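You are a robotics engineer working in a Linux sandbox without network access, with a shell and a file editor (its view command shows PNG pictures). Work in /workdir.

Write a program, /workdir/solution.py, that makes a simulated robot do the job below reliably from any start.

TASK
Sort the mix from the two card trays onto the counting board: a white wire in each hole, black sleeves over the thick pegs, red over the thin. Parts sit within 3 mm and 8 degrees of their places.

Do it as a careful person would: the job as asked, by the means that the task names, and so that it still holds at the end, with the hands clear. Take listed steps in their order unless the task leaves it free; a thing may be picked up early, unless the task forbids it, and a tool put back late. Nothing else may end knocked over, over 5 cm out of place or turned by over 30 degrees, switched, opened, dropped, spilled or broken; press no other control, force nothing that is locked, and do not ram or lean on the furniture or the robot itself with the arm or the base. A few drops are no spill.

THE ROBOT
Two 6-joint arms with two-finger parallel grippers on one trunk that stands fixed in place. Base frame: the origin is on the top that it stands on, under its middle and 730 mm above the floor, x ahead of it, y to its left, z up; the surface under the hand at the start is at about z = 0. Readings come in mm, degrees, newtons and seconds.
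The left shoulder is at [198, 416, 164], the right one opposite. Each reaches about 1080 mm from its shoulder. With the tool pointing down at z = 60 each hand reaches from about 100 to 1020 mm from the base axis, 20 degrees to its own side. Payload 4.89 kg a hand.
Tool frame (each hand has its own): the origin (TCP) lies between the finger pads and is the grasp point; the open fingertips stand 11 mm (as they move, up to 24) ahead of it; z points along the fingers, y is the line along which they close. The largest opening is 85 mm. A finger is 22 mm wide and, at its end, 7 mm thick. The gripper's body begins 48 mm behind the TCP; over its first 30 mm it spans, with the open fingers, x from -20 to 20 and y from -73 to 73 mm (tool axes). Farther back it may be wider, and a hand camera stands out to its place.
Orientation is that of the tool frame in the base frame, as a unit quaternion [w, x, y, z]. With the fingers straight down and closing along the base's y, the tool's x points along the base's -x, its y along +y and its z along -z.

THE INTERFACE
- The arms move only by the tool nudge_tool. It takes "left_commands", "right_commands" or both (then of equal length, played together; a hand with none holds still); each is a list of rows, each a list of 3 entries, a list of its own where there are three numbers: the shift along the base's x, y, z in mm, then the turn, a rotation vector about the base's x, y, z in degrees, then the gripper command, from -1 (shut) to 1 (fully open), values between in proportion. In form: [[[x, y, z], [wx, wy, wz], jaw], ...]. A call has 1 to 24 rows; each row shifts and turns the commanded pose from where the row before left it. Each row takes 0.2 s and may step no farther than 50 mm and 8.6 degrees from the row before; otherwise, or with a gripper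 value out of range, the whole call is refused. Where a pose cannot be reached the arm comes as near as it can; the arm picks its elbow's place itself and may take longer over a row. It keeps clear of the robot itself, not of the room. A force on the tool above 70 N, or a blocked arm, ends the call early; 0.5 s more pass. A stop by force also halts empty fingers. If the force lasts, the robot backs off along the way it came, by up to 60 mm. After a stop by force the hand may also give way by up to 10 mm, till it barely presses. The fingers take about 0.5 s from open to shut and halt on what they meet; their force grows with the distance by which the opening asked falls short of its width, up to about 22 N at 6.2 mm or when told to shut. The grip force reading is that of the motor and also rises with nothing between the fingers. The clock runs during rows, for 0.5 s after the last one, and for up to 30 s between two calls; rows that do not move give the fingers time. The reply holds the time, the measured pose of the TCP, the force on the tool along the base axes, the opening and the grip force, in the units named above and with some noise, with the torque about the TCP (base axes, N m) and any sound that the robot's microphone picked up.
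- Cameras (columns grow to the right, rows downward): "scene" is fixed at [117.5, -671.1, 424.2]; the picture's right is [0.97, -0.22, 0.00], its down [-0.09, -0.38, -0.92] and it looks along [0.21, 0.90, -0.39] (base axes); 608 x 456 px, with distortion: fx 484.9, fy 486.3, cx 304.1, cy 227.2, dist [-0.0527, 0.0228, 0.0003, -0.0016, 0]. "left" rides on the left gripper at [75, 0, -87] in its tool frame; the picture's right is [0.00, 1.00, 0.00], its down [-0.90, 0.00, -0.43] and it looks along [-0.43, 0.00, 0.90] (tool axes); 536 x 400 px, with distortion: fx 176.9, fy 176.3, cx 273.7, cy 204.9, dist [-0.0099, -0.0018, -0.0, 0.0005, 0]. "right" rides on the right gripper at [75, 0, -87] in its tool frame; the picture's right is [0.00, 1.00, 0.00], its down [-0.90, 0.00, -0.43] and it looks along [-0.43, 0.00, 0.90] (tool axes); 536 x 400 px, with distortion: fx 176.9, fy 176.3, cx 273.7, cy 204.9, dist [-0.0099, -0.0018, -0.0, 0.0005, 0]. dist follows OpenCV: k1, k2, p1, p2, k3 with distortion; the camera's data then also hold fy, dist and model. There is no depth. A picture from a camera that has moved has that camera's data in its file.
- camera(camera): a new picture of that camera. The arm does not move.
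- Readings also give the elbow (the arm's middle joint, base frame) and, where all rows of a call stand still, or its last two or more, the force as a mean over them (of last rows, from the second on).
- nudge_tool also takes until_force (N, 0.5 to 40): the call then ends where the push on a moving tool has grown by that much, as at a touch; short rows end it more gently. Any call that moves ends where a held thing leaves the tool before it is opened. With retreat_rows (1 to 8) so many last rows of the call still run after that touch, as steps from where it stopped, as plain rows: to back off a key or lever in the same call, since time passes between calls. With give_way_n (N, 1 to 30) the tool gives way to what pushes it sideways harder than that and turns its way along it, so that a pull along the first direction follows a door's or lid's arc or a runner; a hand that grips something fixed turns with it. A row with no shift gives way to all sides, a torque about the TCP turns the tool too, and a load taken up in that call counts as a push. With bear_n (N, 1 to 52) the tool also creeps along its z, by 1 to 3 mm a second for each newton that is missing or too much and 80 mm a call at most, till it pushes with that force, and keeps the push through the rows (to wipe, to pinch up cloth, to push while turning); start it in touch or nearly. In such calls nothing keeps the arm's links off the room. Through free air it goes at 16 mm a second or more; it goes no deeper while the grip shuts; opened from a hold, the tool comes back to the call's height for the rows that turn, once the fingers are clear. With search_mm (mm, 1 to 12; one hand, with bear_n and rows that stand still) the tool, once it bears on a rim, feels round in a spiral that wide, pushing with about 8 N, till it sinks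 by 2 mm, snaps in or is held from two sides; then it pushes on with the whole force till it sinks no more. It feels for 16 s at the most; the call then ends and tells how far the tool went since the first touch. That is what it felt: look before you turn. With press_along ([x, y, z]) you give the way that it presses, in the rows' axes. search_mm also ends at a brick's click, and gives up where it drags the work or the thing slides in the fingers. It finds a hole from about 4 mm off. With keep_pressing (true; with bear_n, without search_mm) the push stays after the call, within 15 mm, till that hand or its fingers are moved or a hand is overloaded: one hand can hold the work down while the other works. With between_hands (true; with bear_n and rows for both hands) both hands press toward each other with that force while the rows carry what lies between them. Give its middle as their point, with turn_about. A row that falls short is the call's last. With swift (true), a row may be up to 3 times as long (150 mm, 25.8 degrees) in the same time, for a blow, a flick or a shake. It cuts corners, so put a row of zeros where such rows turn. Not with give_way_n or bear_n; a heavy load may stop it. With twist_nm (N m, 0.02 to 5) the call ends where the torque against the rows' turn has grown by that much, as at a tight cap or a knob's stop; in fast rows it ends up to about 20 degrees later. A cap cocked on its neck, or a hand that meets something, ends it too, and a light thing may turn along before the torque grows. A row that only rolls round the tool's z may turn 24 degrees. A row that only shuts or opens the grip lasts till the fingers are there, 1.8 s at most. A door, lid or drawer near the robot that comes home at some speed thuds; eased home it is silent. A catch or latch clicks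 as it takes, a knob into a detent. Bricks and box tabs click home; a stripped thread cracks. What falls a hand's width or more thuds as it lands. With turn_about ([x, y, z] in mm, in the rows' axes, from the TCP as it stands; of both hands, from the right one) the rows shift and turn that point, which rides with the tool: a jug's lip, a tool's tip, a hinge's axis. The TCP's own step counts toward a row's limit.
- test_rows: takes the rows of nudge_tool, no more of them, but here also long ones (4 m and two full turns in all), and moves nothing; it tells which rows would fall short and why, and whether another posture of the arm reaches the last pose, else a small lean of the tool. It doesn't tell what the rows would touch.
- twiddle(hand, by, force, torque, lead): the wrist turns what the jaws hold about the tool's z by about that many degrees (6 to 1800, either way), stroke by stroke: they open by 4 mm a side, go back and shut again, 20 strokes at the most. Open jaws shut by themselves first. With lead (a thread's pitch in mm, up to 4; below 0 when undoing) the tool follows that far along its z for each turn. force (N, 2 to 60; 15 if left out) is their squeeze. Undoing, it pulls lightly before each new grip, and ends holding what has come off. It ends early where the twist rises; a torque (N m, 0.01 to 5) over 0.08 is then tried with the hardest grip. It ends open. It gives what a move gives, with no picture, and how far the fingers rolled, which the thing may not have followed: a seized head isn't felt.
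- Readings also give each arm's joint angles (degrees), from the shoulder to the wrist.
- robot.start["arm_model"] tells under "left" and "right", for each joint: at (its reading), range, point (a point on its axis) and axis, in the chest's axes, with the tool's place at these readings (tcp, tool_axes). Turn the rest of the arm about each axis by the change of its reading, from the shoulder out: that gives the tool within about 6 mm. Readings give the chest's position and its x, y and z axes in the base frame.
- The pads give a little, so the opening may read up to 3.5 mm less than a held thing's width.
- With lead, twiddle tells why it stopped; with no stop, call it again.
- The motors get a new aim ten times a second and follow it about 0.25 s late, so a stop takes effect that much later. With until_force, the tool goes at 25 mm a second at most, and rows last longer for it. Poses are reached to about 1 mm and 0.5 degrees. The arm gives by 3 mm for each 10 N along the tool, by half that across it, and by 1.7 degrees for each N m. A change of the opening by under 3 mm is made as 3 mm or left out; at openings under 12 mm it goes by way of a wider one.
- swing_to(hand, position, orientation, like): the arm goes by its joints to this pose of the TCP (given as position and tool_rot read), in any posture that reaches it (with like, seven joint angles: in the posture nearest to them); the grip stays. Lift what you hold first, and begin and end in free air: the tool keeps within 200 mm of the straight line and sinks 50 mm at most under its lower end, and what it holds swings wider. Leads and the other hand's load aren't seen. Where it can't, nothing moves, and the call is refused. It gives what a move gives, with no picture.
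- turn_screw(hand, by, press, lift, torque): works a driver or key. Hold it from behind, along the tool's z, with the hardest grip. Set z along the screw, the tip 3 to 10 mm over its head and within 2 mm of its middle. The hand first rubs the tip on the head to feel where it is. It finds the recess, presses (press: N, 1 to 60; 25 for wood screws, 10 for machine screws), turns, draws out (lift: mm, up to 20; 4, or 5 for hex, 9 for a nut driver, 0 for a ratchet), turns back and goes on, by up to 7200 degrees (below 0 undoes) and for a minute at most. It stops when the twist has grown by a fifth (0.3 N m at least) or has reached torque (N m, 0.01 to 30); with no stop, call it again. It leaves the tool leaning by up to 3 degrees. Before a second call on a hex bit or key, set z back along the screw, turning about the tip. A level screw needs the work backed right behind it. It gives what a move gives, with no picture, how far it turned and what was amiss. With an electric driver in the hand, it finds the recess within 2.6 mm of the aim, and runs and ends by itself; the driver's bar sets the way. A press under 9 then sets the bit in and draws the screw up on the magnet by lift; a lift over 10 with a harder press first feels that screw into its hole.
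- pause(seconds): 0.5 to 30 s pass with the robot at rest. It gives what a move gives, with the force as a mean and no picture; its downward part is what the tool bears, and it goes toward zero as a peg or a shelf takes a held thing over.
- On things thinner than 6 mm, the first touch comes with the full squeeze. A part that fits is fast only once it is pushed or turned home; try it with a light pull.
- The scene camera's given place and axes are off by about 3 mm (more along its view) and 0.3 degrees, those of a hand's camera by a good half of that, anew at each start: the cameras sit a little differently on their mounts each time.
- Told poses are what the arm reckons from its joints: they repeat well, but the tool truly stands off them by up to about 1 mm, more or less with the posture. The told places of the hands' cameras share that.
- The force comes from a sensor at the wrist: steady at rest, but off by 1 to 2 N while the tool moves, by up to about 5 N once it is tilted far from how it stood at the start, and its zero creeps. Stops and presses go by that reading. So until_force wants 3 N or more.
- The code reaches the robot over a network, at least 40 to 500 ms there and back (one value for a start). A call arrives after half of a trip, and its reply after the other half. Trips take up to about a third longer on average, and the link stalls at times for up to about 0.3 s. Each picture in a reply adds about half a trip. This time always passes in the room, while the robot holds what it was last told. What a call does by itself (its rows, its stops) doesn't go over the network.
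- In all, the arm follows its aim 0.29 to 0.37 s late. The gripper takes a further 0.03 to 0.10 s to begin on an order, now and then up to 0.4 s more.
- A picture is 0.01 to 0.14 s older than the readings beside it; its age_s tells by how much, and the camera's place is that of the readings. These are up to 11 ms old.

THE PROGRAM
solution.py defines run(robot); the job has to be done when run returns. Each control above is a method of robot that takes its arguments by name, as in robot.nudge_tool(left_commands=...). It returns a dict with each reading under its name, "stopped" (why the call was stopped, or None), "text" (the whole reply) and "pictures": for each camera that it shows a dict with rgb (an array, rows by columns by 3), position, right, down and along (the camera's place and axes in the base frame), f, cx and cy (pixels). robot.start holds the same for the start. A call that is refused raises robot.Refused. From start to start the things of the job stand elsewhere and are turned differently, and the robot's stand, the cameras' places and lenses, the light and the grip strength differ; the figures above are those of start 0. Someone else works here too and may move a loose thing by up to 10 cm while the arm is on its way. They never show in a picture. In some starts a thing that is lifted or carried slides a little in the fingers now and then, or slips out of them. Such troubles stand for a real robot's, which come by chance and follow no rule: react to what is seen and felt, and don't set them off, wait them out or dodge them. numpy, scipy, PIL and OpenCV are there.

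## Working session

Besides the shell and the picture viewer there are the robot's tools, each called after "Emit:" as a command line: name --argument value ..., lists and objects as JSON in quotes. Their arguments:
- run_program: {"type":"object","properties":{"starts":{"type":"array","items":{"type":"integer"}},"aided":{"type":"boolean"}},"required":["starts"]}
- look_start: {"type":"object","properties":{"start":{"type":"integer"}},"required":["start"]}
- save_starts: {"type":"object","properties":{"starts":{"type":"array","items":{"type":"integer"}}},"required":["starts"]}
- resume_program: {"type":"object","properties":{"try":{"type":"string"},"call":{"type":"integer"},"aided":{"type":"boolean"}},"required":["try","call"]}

Start 0 reads:
t: 0.0
left_position: [207.5, 920.1, 332.3]
left_tool_rot: [0.0, 0.0, 1.0, 0.0]
left_force: [0.0, 0.0, 0.0]
left_torque: [0.0, 0.0, 0.0]
left_gripper_width: 85.3
left_grip_force: 0.0
left_joint angles: [-88.5, 1.7, 0.0, 90.5, 92.1, 90.0, -88.5]
left_elbow: [67.0, 432.0, 588.9]
right_position: [473.4, 34.5, 261.3]
right_tool_rot: [0.001, 0.0, 1.0, 0.0]
right_force: [0.0, 0.0, 0.0]
right_torque: [0.0, 0.0, 0.0]
right_gripper_width: 85.3
right_grip_force: 0.1
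right_joint angles: [35.1, 15.6, 0.0, 84.8, 100.4, 90.0, 35.1]
right_elbow: [149.1, -349.0, 573.1]
chest position: [0.0, 0.0, 164.2]
chest axes: [[1.0, -0.0004, 0.0], [0.0004, 1.0, 0.0], [0.0, 0.0, 1.0]]
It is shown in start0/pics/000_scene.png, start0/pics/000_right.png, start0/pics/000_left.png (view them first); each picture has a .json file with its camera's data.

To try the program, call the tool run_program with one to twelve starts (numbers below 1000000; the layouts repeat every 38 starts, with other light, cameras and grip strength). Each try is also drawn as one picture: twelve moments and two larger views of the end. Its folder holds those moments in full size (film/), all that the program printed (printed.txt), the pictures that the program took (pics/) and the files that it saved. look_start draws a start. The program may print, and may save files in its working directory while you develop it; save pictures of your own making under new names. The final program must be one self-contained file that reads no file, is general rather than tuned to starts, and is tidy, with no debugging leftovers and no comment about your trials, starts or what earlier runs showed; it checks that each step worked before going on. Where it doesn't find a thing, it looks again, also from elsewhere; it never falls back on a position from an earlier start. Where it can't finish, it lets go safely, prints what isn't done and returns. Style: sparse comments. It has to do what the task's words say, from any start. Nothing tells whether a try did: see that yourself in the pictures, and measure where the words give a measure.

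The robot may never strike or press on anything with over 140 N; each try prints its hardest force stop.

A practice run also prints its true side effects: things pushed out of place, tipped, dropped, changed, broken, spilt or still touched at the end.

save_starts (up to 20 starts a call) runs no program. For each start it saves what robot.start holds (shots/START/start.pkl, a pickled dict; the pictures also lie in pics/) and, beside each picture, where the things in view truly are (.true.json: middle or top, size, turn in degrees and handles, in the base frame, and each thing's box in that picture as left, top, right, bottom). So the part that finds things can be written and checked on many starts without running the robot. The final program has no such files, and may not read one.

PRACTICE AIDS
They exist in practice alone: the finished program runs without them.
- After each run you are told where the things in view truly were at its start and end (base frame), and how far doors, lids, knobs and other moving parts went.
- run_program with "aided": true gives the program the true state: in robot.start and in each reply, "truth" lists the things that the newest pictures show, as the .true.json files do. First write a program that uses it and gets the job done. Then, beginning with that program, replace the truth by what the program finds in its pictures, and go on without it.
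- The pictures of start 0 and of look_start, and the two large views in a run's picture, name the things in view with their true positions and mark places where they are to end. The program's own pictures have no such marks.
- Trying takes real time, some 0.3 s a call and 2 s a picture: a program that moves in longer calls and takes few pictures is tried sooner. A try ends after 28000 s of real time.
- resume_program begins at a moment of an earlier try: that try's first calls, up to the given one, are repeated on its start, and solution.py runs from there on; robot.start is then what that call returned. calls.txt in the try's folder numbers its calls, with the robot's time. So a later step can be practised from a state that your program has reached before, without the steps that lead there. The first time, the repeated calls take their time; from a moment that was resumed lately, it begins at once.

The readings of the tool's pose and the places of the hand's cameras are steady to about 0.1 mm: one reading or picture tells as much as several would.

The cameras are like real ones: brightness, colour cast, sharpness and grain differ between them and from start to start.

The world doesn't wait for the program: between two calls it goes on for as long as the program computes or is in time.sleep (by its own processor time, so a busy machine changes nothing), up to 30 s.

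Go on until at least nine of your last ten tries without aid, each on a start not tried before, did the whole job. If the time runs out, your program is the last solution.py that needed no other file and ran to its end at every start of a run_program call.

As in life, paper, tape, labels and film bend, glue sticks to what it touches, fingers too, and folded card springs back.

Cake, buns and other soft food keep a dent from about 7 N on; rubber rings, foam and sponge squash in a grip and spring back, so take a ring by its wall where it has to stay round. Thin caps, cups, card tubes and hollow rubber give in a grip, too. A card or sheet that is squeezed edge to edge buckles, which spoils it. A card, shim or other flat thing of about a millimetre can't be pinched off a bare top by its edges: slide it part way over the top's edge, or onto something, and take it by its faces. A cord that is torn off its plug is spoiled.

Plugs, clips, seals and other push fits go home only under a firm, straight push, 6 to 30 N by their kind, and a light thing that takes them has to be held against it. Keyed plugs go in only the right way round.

```bash
cd /workdir; ls -laR . | head -50; for f in start0/pics/*.json; do echo $f; cat $f; echo; done; nproc; free -g; python3 --version
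```

```text
.:
total 16
drwxr-xr-x  4 agent agent 4096 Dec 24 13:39 .
drwxr-xr-x 22 root  root  4096 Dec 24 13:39 ..
drwxr-xr-x  2 agent agent 4096 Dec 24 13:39 pics
drwxr-xr-x  3 agent agent 4096 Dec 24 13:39 start0

./pics:
total 8
drwxr-xr-x 2 agent agent 4096 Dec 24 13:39 .
drwxr-xr-x 4 agent agent 4096 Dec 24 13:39 ..

./start0:
total 12
drwxr-xr-x 3 agent agent 4096 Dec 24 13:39 .
drwxr-xr-x 4 agent agent 4096 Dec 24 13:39 ..
drwxr-xr-x 2 agent agent 4096 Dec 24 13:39 pics

./start0/pics:
total 1044
drwxr-xr-x 2 agent agent   4096 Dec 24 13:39 .
drwxr-xr-x 3 agent agent   4096 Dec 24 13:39 ..
-rw-r--r-- 1 agent agent    271 Jan  1  1970 000_left.json
-rw-r--r-- 1 agent agent 335688 Jan  1  1970 000_left.png
-rw-r--r-- 1 agent agent    270 Jan  1  1970 000_right.json
-rw-r--r-- 1 agent agent 304662 Jan  1  1970 000_right.png
-rw-r--r-- 1 agent agent    275 Jan  1  1970 000_scene.json
-rw-r--r-- 1 agent agent 402643 Jan  1  1970 000_scene.png
start0/pics/000_left.json
{"position": [131.6, 920.4, 418.7], "right": [0.0008, 1.0, -0.0008], "down": [0.9025, -0.0004, 0.4307], "along": [0.4307, -0.0011, -0.9025], "f": 176.9, "cx": 273.7, "cy": 204.9, "fy": 176.3, "dist": [-0.0099, -0.0018, -0.0, 0.0005, 0], "model": "radial", "age_s": 0.037}
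start0/pics/000_right.json
{"position": [398.5, 34.4, 348.1], "right": [0.0007, 1.0, -0.0002], "down": [0.9017, -0.0005, 0.4323], "along": [0.4323, -0.0004, -0.9017], "f": 176.9, "cx": 273.7, "cy": 204.9, "fy": 176.3, "dist": [-0.0099, -0.0018, -0.0, 0.0005, 0], "model": "radial", "age_s": 0.022}
start0/pics/000_scene.json
{"position": [117.5, -671.1, 424.2], "right": [0.9747, -0.2237, 0.0], "down": [-0.0868, -0.3783, -0.9216], "along": [0.2061, 0.8983, -0.3881], "f": 484.9, "cx": 304.1, "cy": 227.2, "fy": 486.3, "dist": [-0.0527, 0.0228, 0.0003, -0.0016, 0], "model": "radial", "age_s": 0.043}
2
               total        used        free      shared  buff/cache   available
Mem:               3           0           3           0           0           3
Swap:              0           0           0
Python 3.13.15
```

View /workdir/start0/pics/000_scene.png

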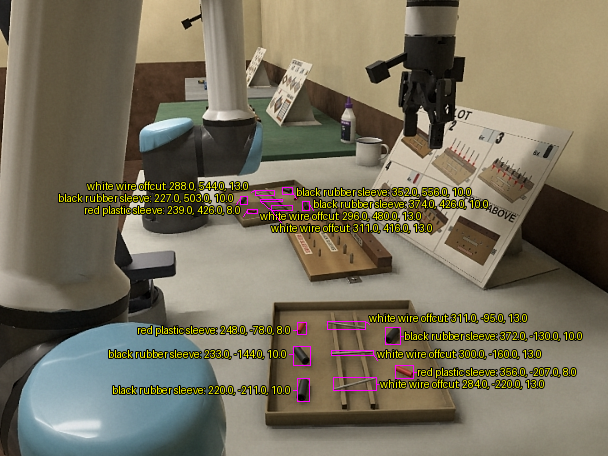

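View /workdir/start0/pics/000_right.png

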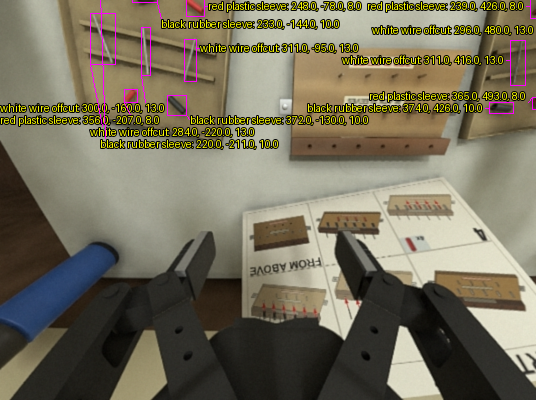

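View /workdir/start0/pics/000_left.png

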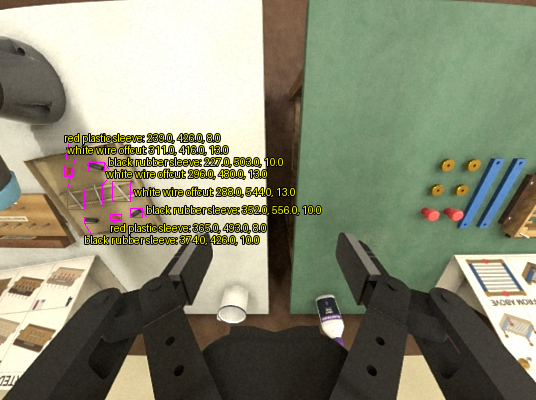

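Emit:
save_starts --starts '[0,1,2,3,4,5,6,7,8,9,10,11,12,13,14,15,16,17,18,19]'

```text
shots/0: start.pkl, pics/000_scene.true.json, pics/000_right.true.json, pics/000_left.true.json
shots/1: start.pkl, pics/000_scene.true.json, pics/000_right.true.json, pics/000_left.true.json
shots/2: start.pkl, pics/000_scene.true.json, pics/000_right.true.json, pics/000_left.true.json
shots/3: start.pkl, pics/000_scene.true.json, pics/000_right.true.json, pics/000_left.true.json
shots/4: start.pkl, pics/000_scene.true.json, pics/000_right.true.json, pics/000_left.true.json
shots/5: start.pkl, pics/000_scene.true.json, pics/000_right.true.json, pics/000_left.true.json
shots/6: start.pkl, pics/000_scene.true.json, pics/000_right.true.json, pics/000_left.true.json
shots/7: start.pkl, pics/000_scene.true.json, pics/000_right.true.json, pics/000_left.true.json
shots/8: start.pkl, pics/000_scene.true.json, pics/000_right.true.json, pics/000_left.true.json
shots/9: start.pkl, pics/000_scene.true.json, pics/000_right.true.json, pics/000_left.true.json
shots/10: start.pkl, pics/000_scene.true.json, pics/000_right.true.json, pics/000_left.true.json
shots/11: start.pkl, pics/000_scene.true.json, pics/000_right.true.json, pics/000_left.true.json
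shots/12: start.pkl, pics/000_scene.true.json, pics/000_right.true.json, pics/000_left.true.json
shots/13: start.pkl, pics/000_scene.true.json, pics/000_right.true.json, pics/000_left.true.json
shots/14: start.pkl, pics/000_scene.true.json, pics/000_right.true.json, pics/000_left.true.json
shots/15: start.pkl, pics/000_scene.true.json, pics/000_right.true.json, pics/000_left.true.json
shots/16: start.pkl, pics/000_scene.true.json, pics/000_right.true.json, pics/000_left.true.json
shots/17: start.pkl, pics/000_scene.true.json, pics/000_right.true.json, pics/000_left.true.json
shots/18: start.pkl, pics/000_scene.true.json, pics/000_right.true.json, pics/000_left.true.json
shots/19: start.pkl, pics/000_scene.true.json, pics/000_right.true.json, pics/000_left.true.json
```

Emit:
look_start --start 1

```text
t: 0.0
left_position: [207.0, 924.3, 263.8]
left_tool_rot: [0.0, 0.0, 1.0, 0.001]
left_force: [0.0, 0.0, 0.0]
left_torque: [0.0, 0.0, 0.0]
left_gripper_width: 85.3
left_grip_force: 0.1
left_joint angles: [-88.5, 3.3, 0.0, 98.9, 102.3, 90.0, -88.5]
left_elbow: [68.0, 444.0, 587.9]
right_position: [472.8, 42.5, 295.3]
right_tool_rot: [0.0, 0.0, 1.0, 0.0]
right_force: [0.0, 0.0, 0.0]
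right_torque: [0.0, 0.0, 0.0]
right_gripper_width: 85.3
right_grip_force: 0.0
right_joint angles: [35.8, 15.7, 0.0, 79.6, 95.3, 90.0, 35.8]
right_elbow: [149.1, -347.3, 572.8]
chest position: [-0.0, -0.0, 164.0]
chest axes: [[1.0, -0.0004, 0.0], [0.0004, 1.0, 0.0], [0.0, 0.0, 1.0]]
pictures: runs/002_start1/pics/000_scene.png, runs/002_start1/pics/000_right.png, runs/002_start1/pics/000_left.png
```

```bash
cd /workdir; ls -R shots/0 runs; python3 -c "
import json
for c in ['scene','right','left']:
    d=json.load(open(f'shots/0/pics/000_{c}.true.json'))
    print(c, type(d))
    for t in (d if isinstance(d,list) else d.items()): print(t)
import pickle
s=pickle.load(open('shots/0/start.pkl','rb'))
for k,v in s.items():
    if k!='pictures': print(k,v)
print({k:list(v.keys()) for k,v in s['pictures'].items()})
"; pip list 2>/dev/null
```

```text
runs:
002_start1

runs/002_start1:
pics

runs/002_start1/pics:
000_left.json
000_left.png
000_right.json
000_right.png
000_scene.json
000_scene.png

shots/0:
pics
start.pkl

shots/0/pics:
000_left.json
000_left.png
000_left.true.json
000_right.json
000_right.png
000_right.true.json
000_scene.json
000_scene.png
000_scene.true.json
scene <class 'dict'>
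('time_s', 0.0)
('things', [{'name': 'white wire offcut', 'centre': [288.0, 544.0, 13.0], 'size': [2.0, 2.0, 58.0], 'yaw': -169.0, 'tilt': 90, 'foot_top_z': [12.0, 15.0], 'box': [255, 190, 274, 195]}, {'name': 'black rubber sleeve', 'centre': [352.0, 556.0, 10.0], 'size': [11.0, 12.0, 29.0], 'yaw': -150.0, 'tilt': 90, 'foot_top_z': [4.0, 15.0], 'box': [282, 187, 292, 194]}, {'name': 'red plastic sleeve', 'centre': [365.0, 493.0, 8.0], 'size': [7.0, 8.0, 23.0], 'yaw': -150.0, 'tilt': 90, 'foot_top_z': [4.0, 11.0]}, {'name': 'white wire offcut', 'centre': [296.0, 480.0, 13.0], 'size': [2.0, 2.0, 58.0], 'yaw': 8.0, 'tilt': 90, 'foot_top_z': [12.0, 15.0], 'box': [260, 199, 282, 201]}, {'name': 'black rubber sleeve', 'centre': [374.0, 426.0, 10.0], 'size': [11.0, 12.0, 29.0], 'yaw': -150.0, 'tilt': 90, 'foot_top_z': [4.0, 15.0], 'box': [302, 201, 309, 210]}, {'name': 'black rubber sleeve', 'centre': [227.0, 503.0, 10.0], 'size': [11.0, 12.0, 29.0], 'yaw': -150.0, 'tilt': 90, 'foot_top_z': [4.0, 15.0], 'box': [240, 196, 247, 204]}, {'name': 'white wire offcut', 'centre': [311.0, 416.0, 13.0], 'size': [2.0, 2.0, 58.0], 'yaw': -170.0, 'tilt': 90, 'foot_top_z': [12.0, 15.0], 'box': [271, 205, 292, 210]}, {'name': 'red plastic sleeve', 'centre': [239.0, 426.0, 8.0], 'size': [7.0, 8.0, 23.0], 'yaw': -150.0, 'tilt': 90, 'foot_top_z': [4.0, 11.0], 'box': [247, 209, 257, 213]}, {'name': 'red plastic sleeve', 'centre': [248.0, -78.0, 8.0], 'size': [7.0, 8.0, 23.0], 'yaw': 7.0, 'tilt': 90, 'foot_top_z': [4.0, 11.0], 'box': [297, 322, 306, 334]}, {'name': 'white wire offcut', 'centre': [311.0, -95.0, 13.0], 'size': [2.0, 2.0, 58.0], 'yaw': 7.0, 'tilt': 90, 'foot_top_z': [12.0, 15.0], 'box': [327, 321, 365, 329]}, {'name': 'black rubber sleeve', 'centre': [372.0, -130.0, 10.0], 'size': [11.0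, 12.0, 29.0], 'yaw': 7.0, 'tilt': 90, 'foot_top_z': [4.0, 15.0], 'box': [385, 327, 400, 344]}, {'name': 'black rubber sleeve', 'centre': [233.0, -144.0, 10.0], 'size': [11.0, 12.0, 29.0], 'yaw': 7.0, 'tilt': 90, 'foot_top_z': [4.0, 15.0], 'box': [293, 346, 310, 365]}, {'name': 'white wire offcut', 'centre': [300.0, -160.0, 13.0], 'size': [2.0, 2.0, 58.0], 'yaw': 167.0, 'tilt': 90, 'foot_top_z': [12.0, 15.0], 'box': [331, 350, 373, 355]}, {'name': 'red plastic sleeve', 'centre': [356.0, -207.0, 8.0], 'size': [7.0, 8.0, 23.0], 'yaw': 7.0, 'tilt': 90, 'foot_top_z': [4.0, 11.0], 'box': [395, 365, 413, 378]}, {'name': 'white wire offcut', 'centre': [284.0, -220.0, 13.0], 'size': [2.0, 2.0, 58.0], 'yaw': -10.0, 'tilt': 90, 'foot_top_z': [12.0, 15.0], 'box': [333, 377, 376, 390]}, {'name': 'black rubber sleeve', 'centre': [220.0, -211.0, 10.0], 'size': [11.0, 12.0, 29.0], 'yaw': 7.0, 'tilt': 90, 'foot_top_z': [4.0, 15.0], 'box': [297, 378, 309, 401]}])
right <class 'dict'>
('time_s', 0.0)
('things', [{'name': 'white wire offcut', 'centre': [288.0, 544.0, 13.0], 'size': [2.0, 2.0, 58.0], 'yaw': -169.0, 'tilt': 90, 'foot_top_z': [12.0, 15.0]}, {'name': 'black rubber sleeve', 'centre': [352.0, 556.0, 10.0], 'size': [11.0, 12.0, 29.0], 'yaw': -150.0, 'tilt': 90, 'foot_top_z': [4.0, 15.0]}, {'name': 'red plastic sleeve', 'centre': [365.0, 493.0, 8.0], 'size': [7.0, 8.0, 23.0], 'yaw': -150.0, 'tilt': 90, 'foot_top_z': [4.0, 11.0], 'box': [532, 97, 546, 109]}, {'name': 'white wire offcut', 'centre': [296.0, 480.0, 13.0], 'size': [2.0, 2.0, 58.0], 'yaw': 8.0, 'tilt': 90, 'foot_top_z': [12.0, 15.0], 'box': [545, 48, 562, 77]}, {'name': 'black rubber sleeve', 'centre': [374.0, 426.0, 10.0], 'size': [11.0, 12.0, 29.0], 'yaw': -150.0, 'tilt': 90, 'foot_top_z': [4.0, 15.0], 'box': [489, 102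, 513, 113]}, {'name': 'black rubber sleeve', 'centre': [227.0, 503.0, 10.0], 'size': [11.0, 12.0, 29.0], 'yaw': -150.0, 'tilt': 90, 'foot_top_z': [4.0, 15.0]}, {'name': 'white wire offcut', 'centre': [311.0, 416.0, 13.0], 'size': [2.0, 2.0, 58.0], 'yaw': -170.0, 'tilt': 90, 'foot_top_z': [12.0, 15.0], 'box': [510, 40, 525, 85]}, {'name': 'red plastic sleeve', 'centre': [239.0, 426.0, 8.0], 'size': [7.0, 8.0, 23.0], 'yaw': -150.0, 'tilt': 90, 'foot_top_z': [4.0, 11.0], 'box': [530, -5, 555, 18]}, {'name': 'red plastic sleeve', 'centre': [248.0, -78.0, 8.0], 'size': [7.0, 8.0, 23.0], 'yaw': 7.0, 'tilt': 90, 'foot_top_z': [4.0, 11.0], 'box': [186, -3, 204, 16]}, {'name': 'white wire offcut', 'centre': [311.0, -95.0, 13.0], 'size': [2.0, 2.0, 58.0], 'yaw': 7.0, 'tilt': 90, 'foot_top_z': [12.0, 15.0], 'box': [184, 39, 196, 81]}, {'name': 'black rubber sleeve', 'centre': [372.0, -130.0, 10.0], 'size': [11.0, 12.0, 29.0], 'yaw': 7.0, 'tilt': 90, 'foot_top_z': [4.0, 15.0], 'box': [167, 95, 186, 115]}, {'name': 'black rubber sleeve', 'centre': [233.0, -144.0, 10.0], 'size': [11.0, 12.0, 29.0], 'yaw': 7.0, 'tilt': 90, 'foot_top_z': [4.0, 15.0], 'box': [132, -13, 157, 2]}, {'name': 'white wire offcut', 'centre': [300.0, -160.0, 13.0], 'size': [2.0, 2.0, 58.0], 'yaw': 167.0, 'tilt': 90, 'foot_top_z': [12.0, 15.0], 'box': [141, 27, 150, 75]}, {'name': 'red plastic sleeve', 'centre': [356.0, -207.0, 8.0], 'size': [7.0, 8.0, 23.0], 'yaw': 7.0, 'tilt': 90, 'foot_top_z': [4.0, 11.0], 'box': [124, 89, 137, 102]}, {'name': 'white wire offcut', 'centre': [284.0, -220.0, 13.0], 'size': [2.0, 2.0, 58.0], 'yaw': -10.0, 'tilt': 90, 'foot_top_z': [12.0, 15.0], 'box': [90, 13, 115, 64]}, {'name': 'black rubber sleeve', 'centre': [220.0, -211.0, 10.0], 'size': [11.0, 12.0, 29.0], 'yaw': 7.0, 'tilt':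 90, 'foot_top_z': [4.0, 15.0], 'box': [100, -11, 110, -7]}])
left <class 'dict'>
('time_s', 0.0)
('things', [{'name': 'white wire offcut', 'centre': [288.0, 544.0, 13.0], 'size': [2.0, 2.0, 58.0], 'yaw': -169.0, 'tilt': 90, 'foot_top_z': [12.0, 15.0], 'box': [112, 181, 130, 201]}, {'name': 'black rubber sleeve', 'centre': [352.0, 556.0, 10.0], 'size': [11.0, 12.0, 29.0], 'yaw': -150.0, 'tilt': 90, 'foot_top_z': [4.0, 15.0], 'box': [130, 208, 142, 217]}, {'name': 'red plastic sleeve', 'centre': [365.0, 493.0, 8.0], 'size': [7.0, 8.0, 23.0], 'yaw': -150.0, 'tilt': 90, 'foot_top_z': [4.0, 11.0], 'box': [110, 214, 121, 220]}, {'name': 'white wire offcut', 'centre': [296.0, 480.0, 13.0], 'size': [2.0, 2.0, 58.0], 'yaw': 8.0, 'tilt': 90, 'foot_top_z': [12.0, 15.0], 'box': [93, 183, 102, 205]}, {'name': 'black rubber sleeve', 'centre': [374.0, 426.0, 10.0], 'size': [11.0, 12.0, 29.0], 'yaw': -150.0, 'tilt': 90, 'foot_top_z': [4.0, 15.0], 'box': [84, 217, 99, 223]}, {'name': 'black rubber sleeve', 'centre': [227.0, 503.0, 10.0], 'size': [11.0, 12.0, 29.0], 'yaw': -150.0, 'tilt': 90, 'foot_top_z': [4.0, 15.0], 'box': [88, 162, 104, 171]}, {'name': 'white wire offcut', 'centre': [311.0, 416.0, 13.0], 'size': [2.0, 2.0, 58.0], 'yaw': -170.0, 'tilt': 90, 'foot_top_z': [12.0, 15.0], 'box': [67, 189, 84, 209]}, {'name': 'red plastic sleeve', 'centre': [239.0, 426.0, 8.0], 'size': [7.0, 8.0, 23.0], 'yaw': -150.0, 'tilt': 90, 'foot_top_z': [4.0, 11.0], 'box': [64, 167, 72, 176]}, {'name': 'red plastic sleeve', 'centre': [248.0, -78.0, 8.0], 'size': [7.0, 8.0, 23.0], 'yaw': 7.0, 'tilt': 90, 'foot_top_z': [4.0, 11.0]}, {'name': 'white wire offcut', 'centre': [311.0, -95.0, 13.0], 'size': [2.0, 2.0, 58.0], 'yaw': 7.0, 'tilt': 90, 'foot_top_z': [12.0, 15.0]}, {'name': 'black rubber sleeve',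 'centre': [372.0, -130.0, 10.0], 'size': [11.0, 12.0, 29.0], 'yaw': 7.0, 'tilt': 90, 'foot_top_z': [4.0, 15.0]}, {'name': 'black rubber sleeve', 'centre': [233.0, -144.0, 10.0], 'size': [11.0, 12.0, 29.0], 'yaw': 7.0, 'tilt': 90, 'foot_top_z': [4.0, 15.0]}, {'name': 'white wire offcut', 'centre': [300.0, -160.0, 13.0], 'size': [2.0, 2.0, 58.0], 'yaw': 167.0, 'tilt': 90, 'foot_top_z': [12.0, 15.0]}, {'name': 'red plastic sleeve', 'centre': [356.0, -207.0, 8.0], 'size': [7.0, 8.0, 23.0], 'yaw': 7.0, 'tilt': 90, 'foot_top_z': [4.0, 11.0]}, {'name': 'white wire offcut', 'centre': [284.0, -220.0, 13.0], 'size': [2.0, 2.0, 58.0], 'yaw': -10.0, 'tilt': 90, 'foot_top_z': [12.0, 15.0]}, {'name': 'black rubber sleeve', 'centre': [220.0, -211.0, 10.0], 'size': [11.0, 12.0, 29.0], 'yaw': 7.0, 'tilt': 90, 'foot_top_z': [4.0, 15.0]}])
stopped None
text t: 0.0
left_position: [207.5, 920.1, 332.3]
left_tool_rot: [0.0, 0.0, 1.0, 0.0]
left_force: [0.0, 0.0, 0.0]
left_torque: [0.0, 0.0, 0.0]
left_gripper_width: 85.3
left_grip_force: 0.0
left_joint angles: [-88.5, 1.7, 0.0, 90.5, 92.1, 90.0, -88.5]
left_elbow: [67.0, 432.0, 588.9]
right_position: [473.4, 34.5, 261.3]
right_tool_rot: [0.001, 0.0, 1.0, 0.0]
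right_force: [0.0, 0.0, 0.0]
right_torque: [0.0, 0.0, 0.0]
right_gripper_width: 85.3
right_grip_force: 0.1
right_joint angles: [35.1, 15.6, 0.0, 84.8, 100.4, 90.0, 35.1]
right_elbow: [149.1, -349.0, 573.1]
chest position: [0.0, 0.0, 164.2]
chest axes: [[1.0, -0.0004, 0.0], [0.0004, 1.0, 0.0], [0.0, 0.0, 1.0]]
t 0.0
left_position [207.5, 920.1, 332.3]
left_tool_rot [0.0, 0.0, 1.0, 0.0]
left_force [0.0, 0.0, 0.0]
left_torque [0.0, 0.0, 0.0]
left_gripper_width 85.3
left_grip_force 0.0
left_joint angles [-88.5, 1.7, 0.0, 90.5, 92.1, 90.0, -88.5]
left_elbow [67.0, 432.0, 588.9]
right_position [473.4, 34.5, 261.3]
right_tool_rot [0.001, 0.0, 1.0, 0.0]
right_force [0.0, 0.0, 0.0]
right_torque [0.0, 0.0, 0.0]
right_gripper_width 85.3
right_grip_force 0.1
right_joint angles [35.1, 15.6, 0.0, 84.8, 100.4, 90.0, 35.1]
right_elbow [149.1, -349.0, 573.1]
chest position [0.0, 0.0, 164.2]
chest axes [[1.0, -0.0004, 0.0], [0.0004, 1.0, 0.0], [0.0, 0.0, 1.0]]
arm_model {'left': {'at': [-88.5, 1.66, 0.0, 90.46, 92.12, 90.0, -88.5], 'range': [[-170.0, 170.0], [-95.0, 112.0], [0.0, 0.0], [2.0, 164.0], [-66.0, 273.0], [-170.0, 170.0], [-175.0, 175.0]], 'point': [[60.0, 420.0, 0.0], [198.0, 416.4, 0.0], [198.0, 416.4, 0.0], [67.3, 432.1, 424.9], [77.6, 823.7, 410.4], [204.5, 820.4, 410.4], [207.1, 920.3, 310.4]], 'axis': [[0.0, 0.0, -1.0], [-0.9997, 0.0262, 0.0], [0.0, 0.0, 0.0], [-0.9997, 0.0262, 0.0], [0.9997, -0.0262, 0.0], [0.0262, 0.9997, 0.0], [0.0, 0.0, 1.0]], 'slides': [False, False, False, False, False, False, False], 'tcp': [207.1, 920.3, 168.3], 'tool_axes': [[-1.0, -0.0001, 0.0], [-0.0001, 1.0, 0.0], [0.0, 0.0, -1.0]]}, 'right': {'at': [35.13, 15.56, 0.0, 84.79, 100.44, 90.02, 35.12], 'range': [[-170.0, 170.0], [-95.0, 112.0], [0.0, 0.0], [2.0, 164.0], [-66.0, 273.0], [-170.0, 170.0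], [-175.0, 175.0]], 'point': [[60.0, -420.0, 0.0], [-19.4, -307.1, 0.0], [-19.4, -307.1, 0.0], [149.2, -348.7, 409.5], [464.5, -126.8, 339.1], [391.5, -22.9, 339.1], [473.4, 34.7, 239.2]], 'axis': [[0.0, 0.0, 1.0], [-0.5755, 0.8178, 0.0], [0.0, 0.0, 0.0], [-0.5755, 0.8178, 0.0], [0.5755, -0.8178, 0.0], [-0.8178, -0.5755, -0.0016], [0.0016, 0.0006, -1.0]], 'slides': [False, False, False, False, False, False, False], 'tcp': [473.6, 34.8, 97.2], 'tool_axes': [[-1.0, -0.0003, -0.0016], [-0.0003, 1.0, 0.0006], [0.0016, 0.0006, -1.0]]}}
{'scene': ['position', 'right', 'down', 'along', 'f', 'cx', 'cy', 'fy', 'dist', 'model', 'age_s', 'rgb'], 'right': ['position', 'right', 'down', 'along', 'f', 'cx', 'cy', 'fy', 'dist', 'model', 'age_s', 'rgb'], 'left': ['position', 'right', 'down', 'along', 'f', 'cx', 'cy', 'fy', 'dist', 'model', 'age_s', 'rgb']}
```

View /workdir/runs/002_start1/pics/000_scene.png

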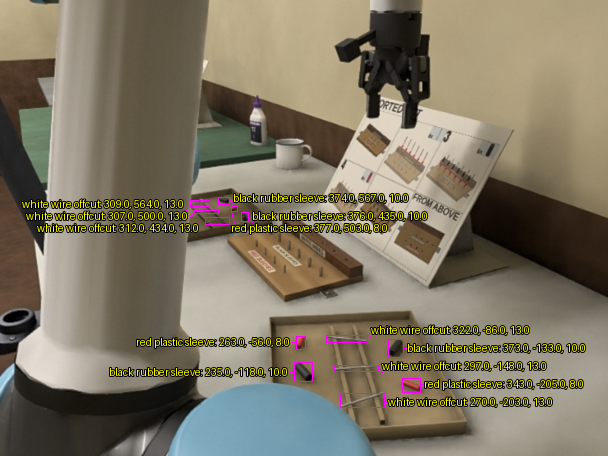

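```bash
cd /workdir; pip list 2>/dev/null; python3 -c "import cv2,scipy,numpy;print(cv2.__version__,scipy.__version__,numpy.__version__)"; which gcc g++ cc; python3 -c "
import json,pickle,numpy as np
for s in range(20):
    st=pickle.load(open(f'shots/{s}/start.pkl','rb'))
    th={}
    for c in ['scene','right','left']:
        d=json.load(open(f'shots/{s}/pics/000_{c}.true.json'))
        for t in d['things']: th[tuple(t['centre'])]=t
    print(s,st['left_position'],st['right_position'],st['pictures']['scene']['position'],st['pictures']['right']['f'],st['pictures']['left']['f'],len(th))
    for k in sorted(th,key=lambda k:k[1]): print('   ',th[k]['name'][:5],[int(x) for x in k],th[k]['yaw'],th[k]['size'],end=';')
    print()
" | head -24
mkdir -p v; python3 -c "
import pickle,cv2,numpy as np
ims=[pickle.load(open(f'shots/{s}/start.pkl','rb'))['pictures']['scene']['rgb'] for s in range(12)]
m=np.vstack([np.hstack(ims[i*3:i*3+3]) for i in range(4)])
cv2.imwrite('v/scenes.png',m[...,::-1])
st=pickle.load(open(f'shots/0/start.pkl','rb'))
cv2.imwrite('v/r0.png',cv2.resize(st['pictures']['right']['rgb'][...,::-1],None,fx=3,fy=3,interpolation=cv2.INTER_CUBIC))
"
```

```text
4.12.0 1.16.1 2.3.5
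0 [207.5, 920.1, 332.3] [473.4, 34.5, 261.3] [ 117.5 -671.1  424.2] 176.9 176.9 16
    white [284, -220, 13] -10.0 [2.0, 2.0, 58.0];    black [220, -211, 10] 7.0 [11.0, 12.0, 29.0];    red p [356, -207, 8] 7.0 [7.0, 8.0, 23.0];    white [300, -160, 13] 167.0 [2.0, 2.0, 58.0];    black [233, -144, 10] 7.0 [11.0, 12.0, 29.0];    black [372, -130, 10] 7.0 [11.0, 12.0, 29.0];    white [311, -95, 13] 7.0 [2.0, 2.0, 58.0];    red p [248, -78, 8] 7.0 [7.0, 8.0, 23.0];    white [311, 416, 13] -170.0 [2.0, 2.0, 58.0];    black [374, 426, 10] -150.0 [11.0, 12.0, 29.0];    red p [239, 426, 8] -150.0 [7.0, 8.0, 23.0];    white [296, 480, 13] 8.0 [2.0, 2.0, 58.0];    red p [365, 493, 8] -150.0 [7.0, 8.0, 23.0];    black [227, 503, 10] -150.0 [11.0, 12.0, 29.0];    white [288, 544, 13] -169.0 [2.0, 2.0, 58.0];    black [352, 556, 10] -150.0 [11.0, 12.0, 29.0];
1 [207.0, 924.3, 263.8] [472.8, 42.5, 295.3] [ -28.  -610.4  442.1] 176.9 176.9 16
    red p [343, -205, 8] -4.0 [7.0, 8.0, 23.0];    white [270, -203, 13] -22.0 [2.0, 2.0, 58.0];    black [209, -181, 10] -5.0 [11.0, 12.0, 29.0];    white [297, -148, 13] 156.0 [2.0, 2.0, 58.0];    black [373, -133, 10] -4.0 [11.0, 12.0, 29.0];    black [235, -118, 10] -4.0 [11.0, 12.0, 29.0];    white [322, -86, 13] -4.0 [2.0, 2.0, 58.0];    red p [263, -56, 8] -5.0 [7.0, 8.0, 23.0];    white [312, 434, 13] -178.0 [2.0, 2.0, 58.0];    black [376, 435, 10] -159.0 [11.0, 12.0, 29.0];    red p [242, 455, 8] -159.0 [7.0, 8.0, 23.0];    white [307, 500, 13] 0.0 [2.0, 2.0, 58.0];    red p [377, 503, 8] -159.0 [7.0, 8.0, 23.0];    black [243, 533, 10] -159.0 [11.0, 12.0, 29.0];    white [309, 564, 13] -178.0 [2.0, 2.0, 58.0];    black [374, 567, 10] -159.0 [11.0, 12.0, 29.0];
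2 [318.9, 793.5, 315.3] [472.2, 45.7, 294.1] [  49.7  480.7 1128.3] 176.9 176.9 16
    black [227, -196, 10] 52.0 [11.0, 12.0, 29.0];    white [279, -157, 13] 34.0 [2.0, 2.0, 58.0];    black [189, -139, 10] 52.0 [11.0, 12.0, 29.0];    white [248, -104, 13] -148.0 [2.0, 2.0, 58.0];    red p [321, -97, 8] 52.0 [7.0, 8.0, 23.0];    red p [153, -82, 8] 52.0 [7.0, 8.0, 23.0];    white [210, -49, 13] 52.0 [2.0, 2.0, 58.0];    black [278, -32, 10] 52.0 [11.0, 12.0, 29.0];    black [489, 451, 10] 179.0 [11.0, 12.0, 29.0];    white [429, 475, 13] 159.0 [2.0, 2.0, 58.0];    red p [516, 513, 8] 179.0 [7.0, 8.0, 23.0];    red p [374, 521, 8] 179.0 [7.0, 8.0, 23.0];    white [450, 538, 13] -23.0 [2.0, 2.0, 58.0];    black [538, 574, 10] 179.0 [11.0, 12.0, 29.0];    black [403, 593, 10] 179.0 [11.0, 12.0, 29.0];    white [477, 596, 13] 160.0 [2.0, 2.0, 58.0];
3 [408.3, 502.4, 320.1] [472.9, 45.2, 262.6] [-68.7 872.8 663.6] 176.9 176.9 16
    black [250, -209, 10] 29.0 [11.0, 12.0, 29.0];    white [314, -194, 13] 12.0 [2.0, 2.0, 58.0];    red p [376, -154, 8] 29.0 [7.0, 8.0, 23.0];    black [238, -142, 10] 29.0 [11.0, 12.0, 29.0];    white [306, -132, 13] -171.0 [2.0, 2.0, 58.0];    black [361, -78, 10] 29.0 [11.0, 12.0, 29.0];    red p [227, -75, 8] 29.0 [7.0, 8.0, 23.0];    white [292, -68, 13] 29.0 [2.0, 2.0, 58.0];    black [420, 437, 10] 178.0 [11.0, 12.0, 29.0];    white [362, 462, 13] 158.0 [2.0, 2.0, 58.0];    red p [449, 498, 8] 177.0 [7.0, 8.0, 23.0];    red p [307, 509, 8] 178.0 [7.0, 8.0, 23.0];    white [384, 524, 13] -24.0 [2.0, 2.0, 58.0];    black [472, 558, 10] 178.0 [11.0, 12.0, 29.0];    black [338, 580, 10] 178.0 [11.0, 12.0, 29.0];    white [412, 582, 13] 159.0 [2.0, 2.0, 58.0];
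4 [208.0, 921.6, 284.7] [474.7, 6.1, 331.7] [   7.2 -573.5  613.6] 176.9 176.9 16
    white [310, -221, 13] -13.0 [2.0, 2.0, 58.0];    red p [383, -211, 8] 5.0 [7.0, 8.0, 23.0];    black [246, -209, 10] 5.0 [11.0, 12.0, 29.0];    white [328, -162, 13] 165.0 [2.0, 2.0, 58.0];    black [262, -143, 10] 5.0 [11.0, 12.0, 29.0];    black [401, -135, 10] 5.0 [11.0, 12.0, 29.0];    white [342, -97, 13] 5.0 [2.0, 2.0, 58.0];    red p [279, -77, 8] 5.0 [7.0, 8.0, 23.0];    white [290, 459, 13] -178.0 [2.0, 2.0, 58.0];    black [354, 460, 10] -158.0 [11.0, 12.0, 29.0];    red p [220, 480, 8] -158.0 [7.0, 8.0, 23.0];    white [284, 525, 13] 0.0 [2.0, 2.0, 58.0];    red p [354, 528, 8] -158.0 [7.0, 8.0, 23.0];    black [220, 558, 10] -158.0 [11.0, 12.0, 29.0];    white [286, 589, 13] -177.0 [2.0, 2.0, 58.0];    black [351, 592, 10] -158.0 [11.0, 12.0, 29.0];
5 [207.4, 920.6, 321.7] [466.4, 88.1, 277.0] [-114.2   32.2  838.2] 176.9 176.9 16
    white [253, -144, 13] -12.0 [2.0, 2.0, 58.0];    red p [326, -133, 8] 5.0 [7.0, 8.0, 23.0];    black [189, -132, 10] 5.0 [11.0, 12.0, 29.0];    white [271, -84, 13] 165.0 [2.0, 2.0, 58.0];    black [205, -66, 10] 5.0 [11.0, 12.0, 29.0];    black [344, -57, 10] 5.0 [11.0, 12.0, 29.0];    white [285, -20, 13] 5.0 [2.0, 2.0, 58.0];    red p [222, 0, 8] 5.0 [7.0, 8.0, 23.0];    black [356, 472, 10] -164.0 [11.0, 12.0, 29.0];    white [292, 477, 13] 176.0 [2.0, 2.0, 58.0];    red p [225, 504, 8] -164.0 [7.0, 8.0, 23.0];    red p [363, 539, 8] -164.0 [7.0, 8.0, 23.0];    white [293, 543, 13] -6.0 [2.0, 2.0, 58.0];    black [232, 582, 10] -164.0 [11.0, 12.0, 29.0];    black [366, 603, 10] -164.0 [11.0, 12.0, 29.0];    white [301, 606, 13] 177.0 [2.0, 2.0, 58.0];
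6 [492.6, 566.0, 248.2] [475.0, 3.9, 336.4] [ 177.1  389.3 1082. ] 176.9 176.9 16
    red p [216, -217, 8] -11.0 [7.0, 8.0, 23.0];    white [143, -207, 13] -29.0 [2.0, 2.0, 58.0];    black [85, -178, 10] -12.0 [11.0, 12.0, 29.0];    white [177, -155, 13] 149.0 [2.0, 2.0, 58.0];    black [254, -150, 10] -12.0 [11.0, 12.0, 29.0];    black [118, -118, 10] -12.0 [11.0, 12.0, 29.0];    white [209, -97, 13] -11.0 [2.0, 2.0, 58.0];    red p [154, -60, 8] -12.0 [7.0, 8.0, 23.0];    black [450, 361, 10] 145.0 [11.0, 12.0, 29.0];    red p [507, 398, 8] 145.0 [7.0, 8.0, 23.0];    white [414, 414, 13] 126.0 [2.0, 2.0, 58.0];    black [559, 436, 10] 145.0 [11.0, 12.0, 29.0];    white [466, 455, 13] -56.0 [2.0, 2.0, 58.0];    red p [392, 483, 8] 145.0 [7.0, 8.0, 23.0];    white [520, 488, 13] 126.0 [2.0, 2.0, 58.0];    black [457, 527, 10] 145.0 [11.0, 12.0, 29.0];
7 [207.3, 922.4, 347.8] [474.8, -0.2, 272.1] [  10.4  565.7 1145.8] 176.9 176.9 16
    white [257, -139, 13] -18.0 [2.0, 2.0, 58.0];    red p [330, -135, 8] -1.0 [7.0, 8.0, 23.0];    black [194, -120, 10] -1.0 [11.0, 12.0, 29.0];    white [281, -81, 13] 159.0 [2.0, 2.0, 58.0];    black [356, -61, 10] -1.0 [11.0, 12.0, 29.0];    black [216, -56, 10] -1.0 [11.0, 12.0, 29.0];    white [301, -18, 13] -1.0 [2.0, 2.0, 58.0];    red p [240, 8, 8] -1.0 [7.0, 8.0, 23.0];    black [396, 449, 10] -164.0 [11.0, 12.0, 29.0];    white [332, 454, 13] 176.0 [2.0, 2.0, 58.0];    red p [265, 481, 8] -164.0 [7.0, 8.0, 23.0];    red p [403, 516, 8] -164.0 [7.0, 8.0, 23.0];    white [333, 520, 13] -6.0 [2.0, 2.0, 58.0];    black [272, 559, 10] -164.0 [11.0, 12.0, 29.0];    black [406, 580, 10] -164.0 [11.0, 12.0, 29.0];    white [341, 583, 13] 177.0 [2.0, 2.0, 58.0];
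8 [424.6, 487.0, 320.8] [474.4, -14.7, 274.0] [  10.2 -291.3  891.2] 176.9 176.9 16
    black [413, -207, 10] 32.0 [11.0, 12.0, 29.0];    white [475, -188, 13] 15.0 [2.0, 2.0, 58.0];    red p [535, -145, 8] 33.0 [7.0, 8.0, 23.0];    black [396, -141, 10] 32.0 [11.0, 12.0, 29.0];    white [464, -127, 13] -168.0 [2.0, 2.0, 58.0];    red p [381, -75, 8] 32.0 [7.0, 8.0, 23.0];    black [516, -69, 10] 32.0 [11.0, 12.0, 29.0];    white [446, -63, 13] 33.0 [2.0, 2.0, 58.0];    white [377, 454, 13] -172.0 [2.0, 2.0, 58.0];    black [440, 462, 10] -153.0 [11.0, 12.0, 29.0];    red p [306, 468, 8] -153.0 [7.0, 8.0, 23.0];    white [365, 519, 13] 6.0 [2.0, 2.0, 58.0];    red p [434, 530, 8] -153.0 [7.0, 8.0, 23.0];    black [297, 546, 10] -153.0 [11.0, 12.0, 29.0];    white [360, 583, 13] -171.0 [2.0, 2.0, 58.0];    black [425, 593, 10] -153.0 [11.0, 12.0, 29.0];
9 [430.3, 455.1, 352.5] [473.3, 32.7, 313.3] [ 97.9 928.6 756.9] 176.9 176.9 16
    red p [320, -155, 8] -12.0 [7.0, 8.0, 23.0];    white [247, -144, 13] -30.0 [2.0, 2.0, 58.0];    black [190, -114, 10] -12.0 [11.0, 12.0, 29.0];    white [282, -93, 13] 148.0 [2.0, 2.0, 58.0];    black [360, -88, 10] -12.0 [11.0, 12.0, 29.0];    black [224, -55, 10] -12.0 [11.0, 12.0, 29.0];    white [315, -35, 13] -12.0 [2.0, 2.0, 58.0];    red p [260, 3, 8] -12.0 [7.0, 8.0, 23.0];    black [490, 455, 10] -176.0 [11.0, 12.0, 29.0];    white [429, 473, 13] 164.0 [2.0, 2.0, 58.0];    red p [369, 514, 8] -176.0 [7.0, 8.0, 23.0];    red p [512, 519, 8] -176.0 [7.0, 8.0, 23.0];    white [444, 538, 13] -18.0 [2.0, 2.0, 58.0];    black [528, 581, 10] -176.0 [11.0, 12.0, 29.0];    black [393, 589, 10] -176.0 [11.0, 12.0, 29.0];    white [466, 598, 13] 165.0 [2.0, 2.0, 58.0];
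10 [208.3, 915.4, 335.3] [472.0, 49.7, 269.4] [  61.8  686.2 1131.8] 176.9 176.9 16
    white [326, -159, 13] -12.0 [2.0, 2.0, 58.0];    red p [399, -148, 8] 6.0 [7.0, 8.0, 23.0];    black [262, -148, 10] 6.0 [11.0, 12.0, 29.0];    white [343, -99, 13] 166.0 [2.0, 2.0, 58.0];    black [277, -82, 10] 6.0 [11.0, 12.0, 29.0];    black [416, -71, 10] 6.0 [11.0, 12.0, 29.0];    white [357, -35, 13] 6.0 [2.0, 2.0, 58.0];    red p [293, -16, 8] 5.0 [7.0, 8.0, 23.0];    white [314, 458, 13] -168.0 [2.0, 2.0, 58.0];    red p [242, 466, 8] -148.0 [7.0, 8.0, 23.0];    black [376, 470, 10] -148.0 [11.0, 12.0, 29.0];    white [297, 522, 13] 10.0 [2.0, 2.0, 58.0];    red p [365, 538, 8] -148.0 [7.0, 8.0, 23.0];    black [228, 543, 10] -148.0 [11.0, 12.0, 29.0];    white [287, 585, 13] -167.0 [2.0, 2.0, 58.0];    black [351, 600, 10] -148.0 [11.0, 12.0, 29.0];
11 [207.7, 917.3, 331.8] [386.4, 39.7, 329.0] [-110.5 1156.2  699.1] 176.9 176.9 16
    red p [351, -188, 8] -11.0 [7.0, 8.0, 23.0];    white [278, -179, 13] -28.0 [2.0, 2.0, 58.0];    black [220, -150, 10] -11.0 [11.0, 12.0, 29.0];    white [311, -126, 13] 149.0 [2.0, 2.0, 58.0];    black [389, -119, 10] -11.0 [11.0, 12.0, 29.0];    black [252, -90, 10] -11.0 [11.0, 12.0, 29.0];    white [342, -68, 13] -10.0 [2.0, 2.0, 58.0];    red p [287, -32, 8] -11.0 [7.0, 8.0, 23.0];    white [363, 455, 13] -164.0 [2.0, 2.0, 58.0];    red p [290, 459, 8] -145.0 [7.0, 8.0, 23.0];    black [425, 471, 10] -145.0 [11.0, 12.0, 29.0];    white [342, 518, 13] 14.0 [2.0, 2.0, 58.0];    black [272, 535, 10] -145.0 [11.0, 12.0, 29.0];    red p [410, 537, 8] -145.0 [7.0, 8.0, 23.0];    white [329, 580, 13] -164.0 [2.0, 2.0, 58.0];    black [391, 599, 10] -145.0 [11.0, 12.0, 29.0];which: no gcc in (/usr/local/sbin:/usr/local/bin:/usr/sbin:/usr/bin:/sbin:/bin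)
which: no g++ in (/usr/local/sbin:/usr/local/bin:/usr/sbin:/usr/bin:/sbin:/bin)
which: no cc in (/usr/local/sbin:/usr/local/bin:/usr/sbin:/usr/bin:/sbin:/bin)
Exception ignored on flushing sys.stdout:
BrokenPipeError: [Errno 32] Broken pipe
```

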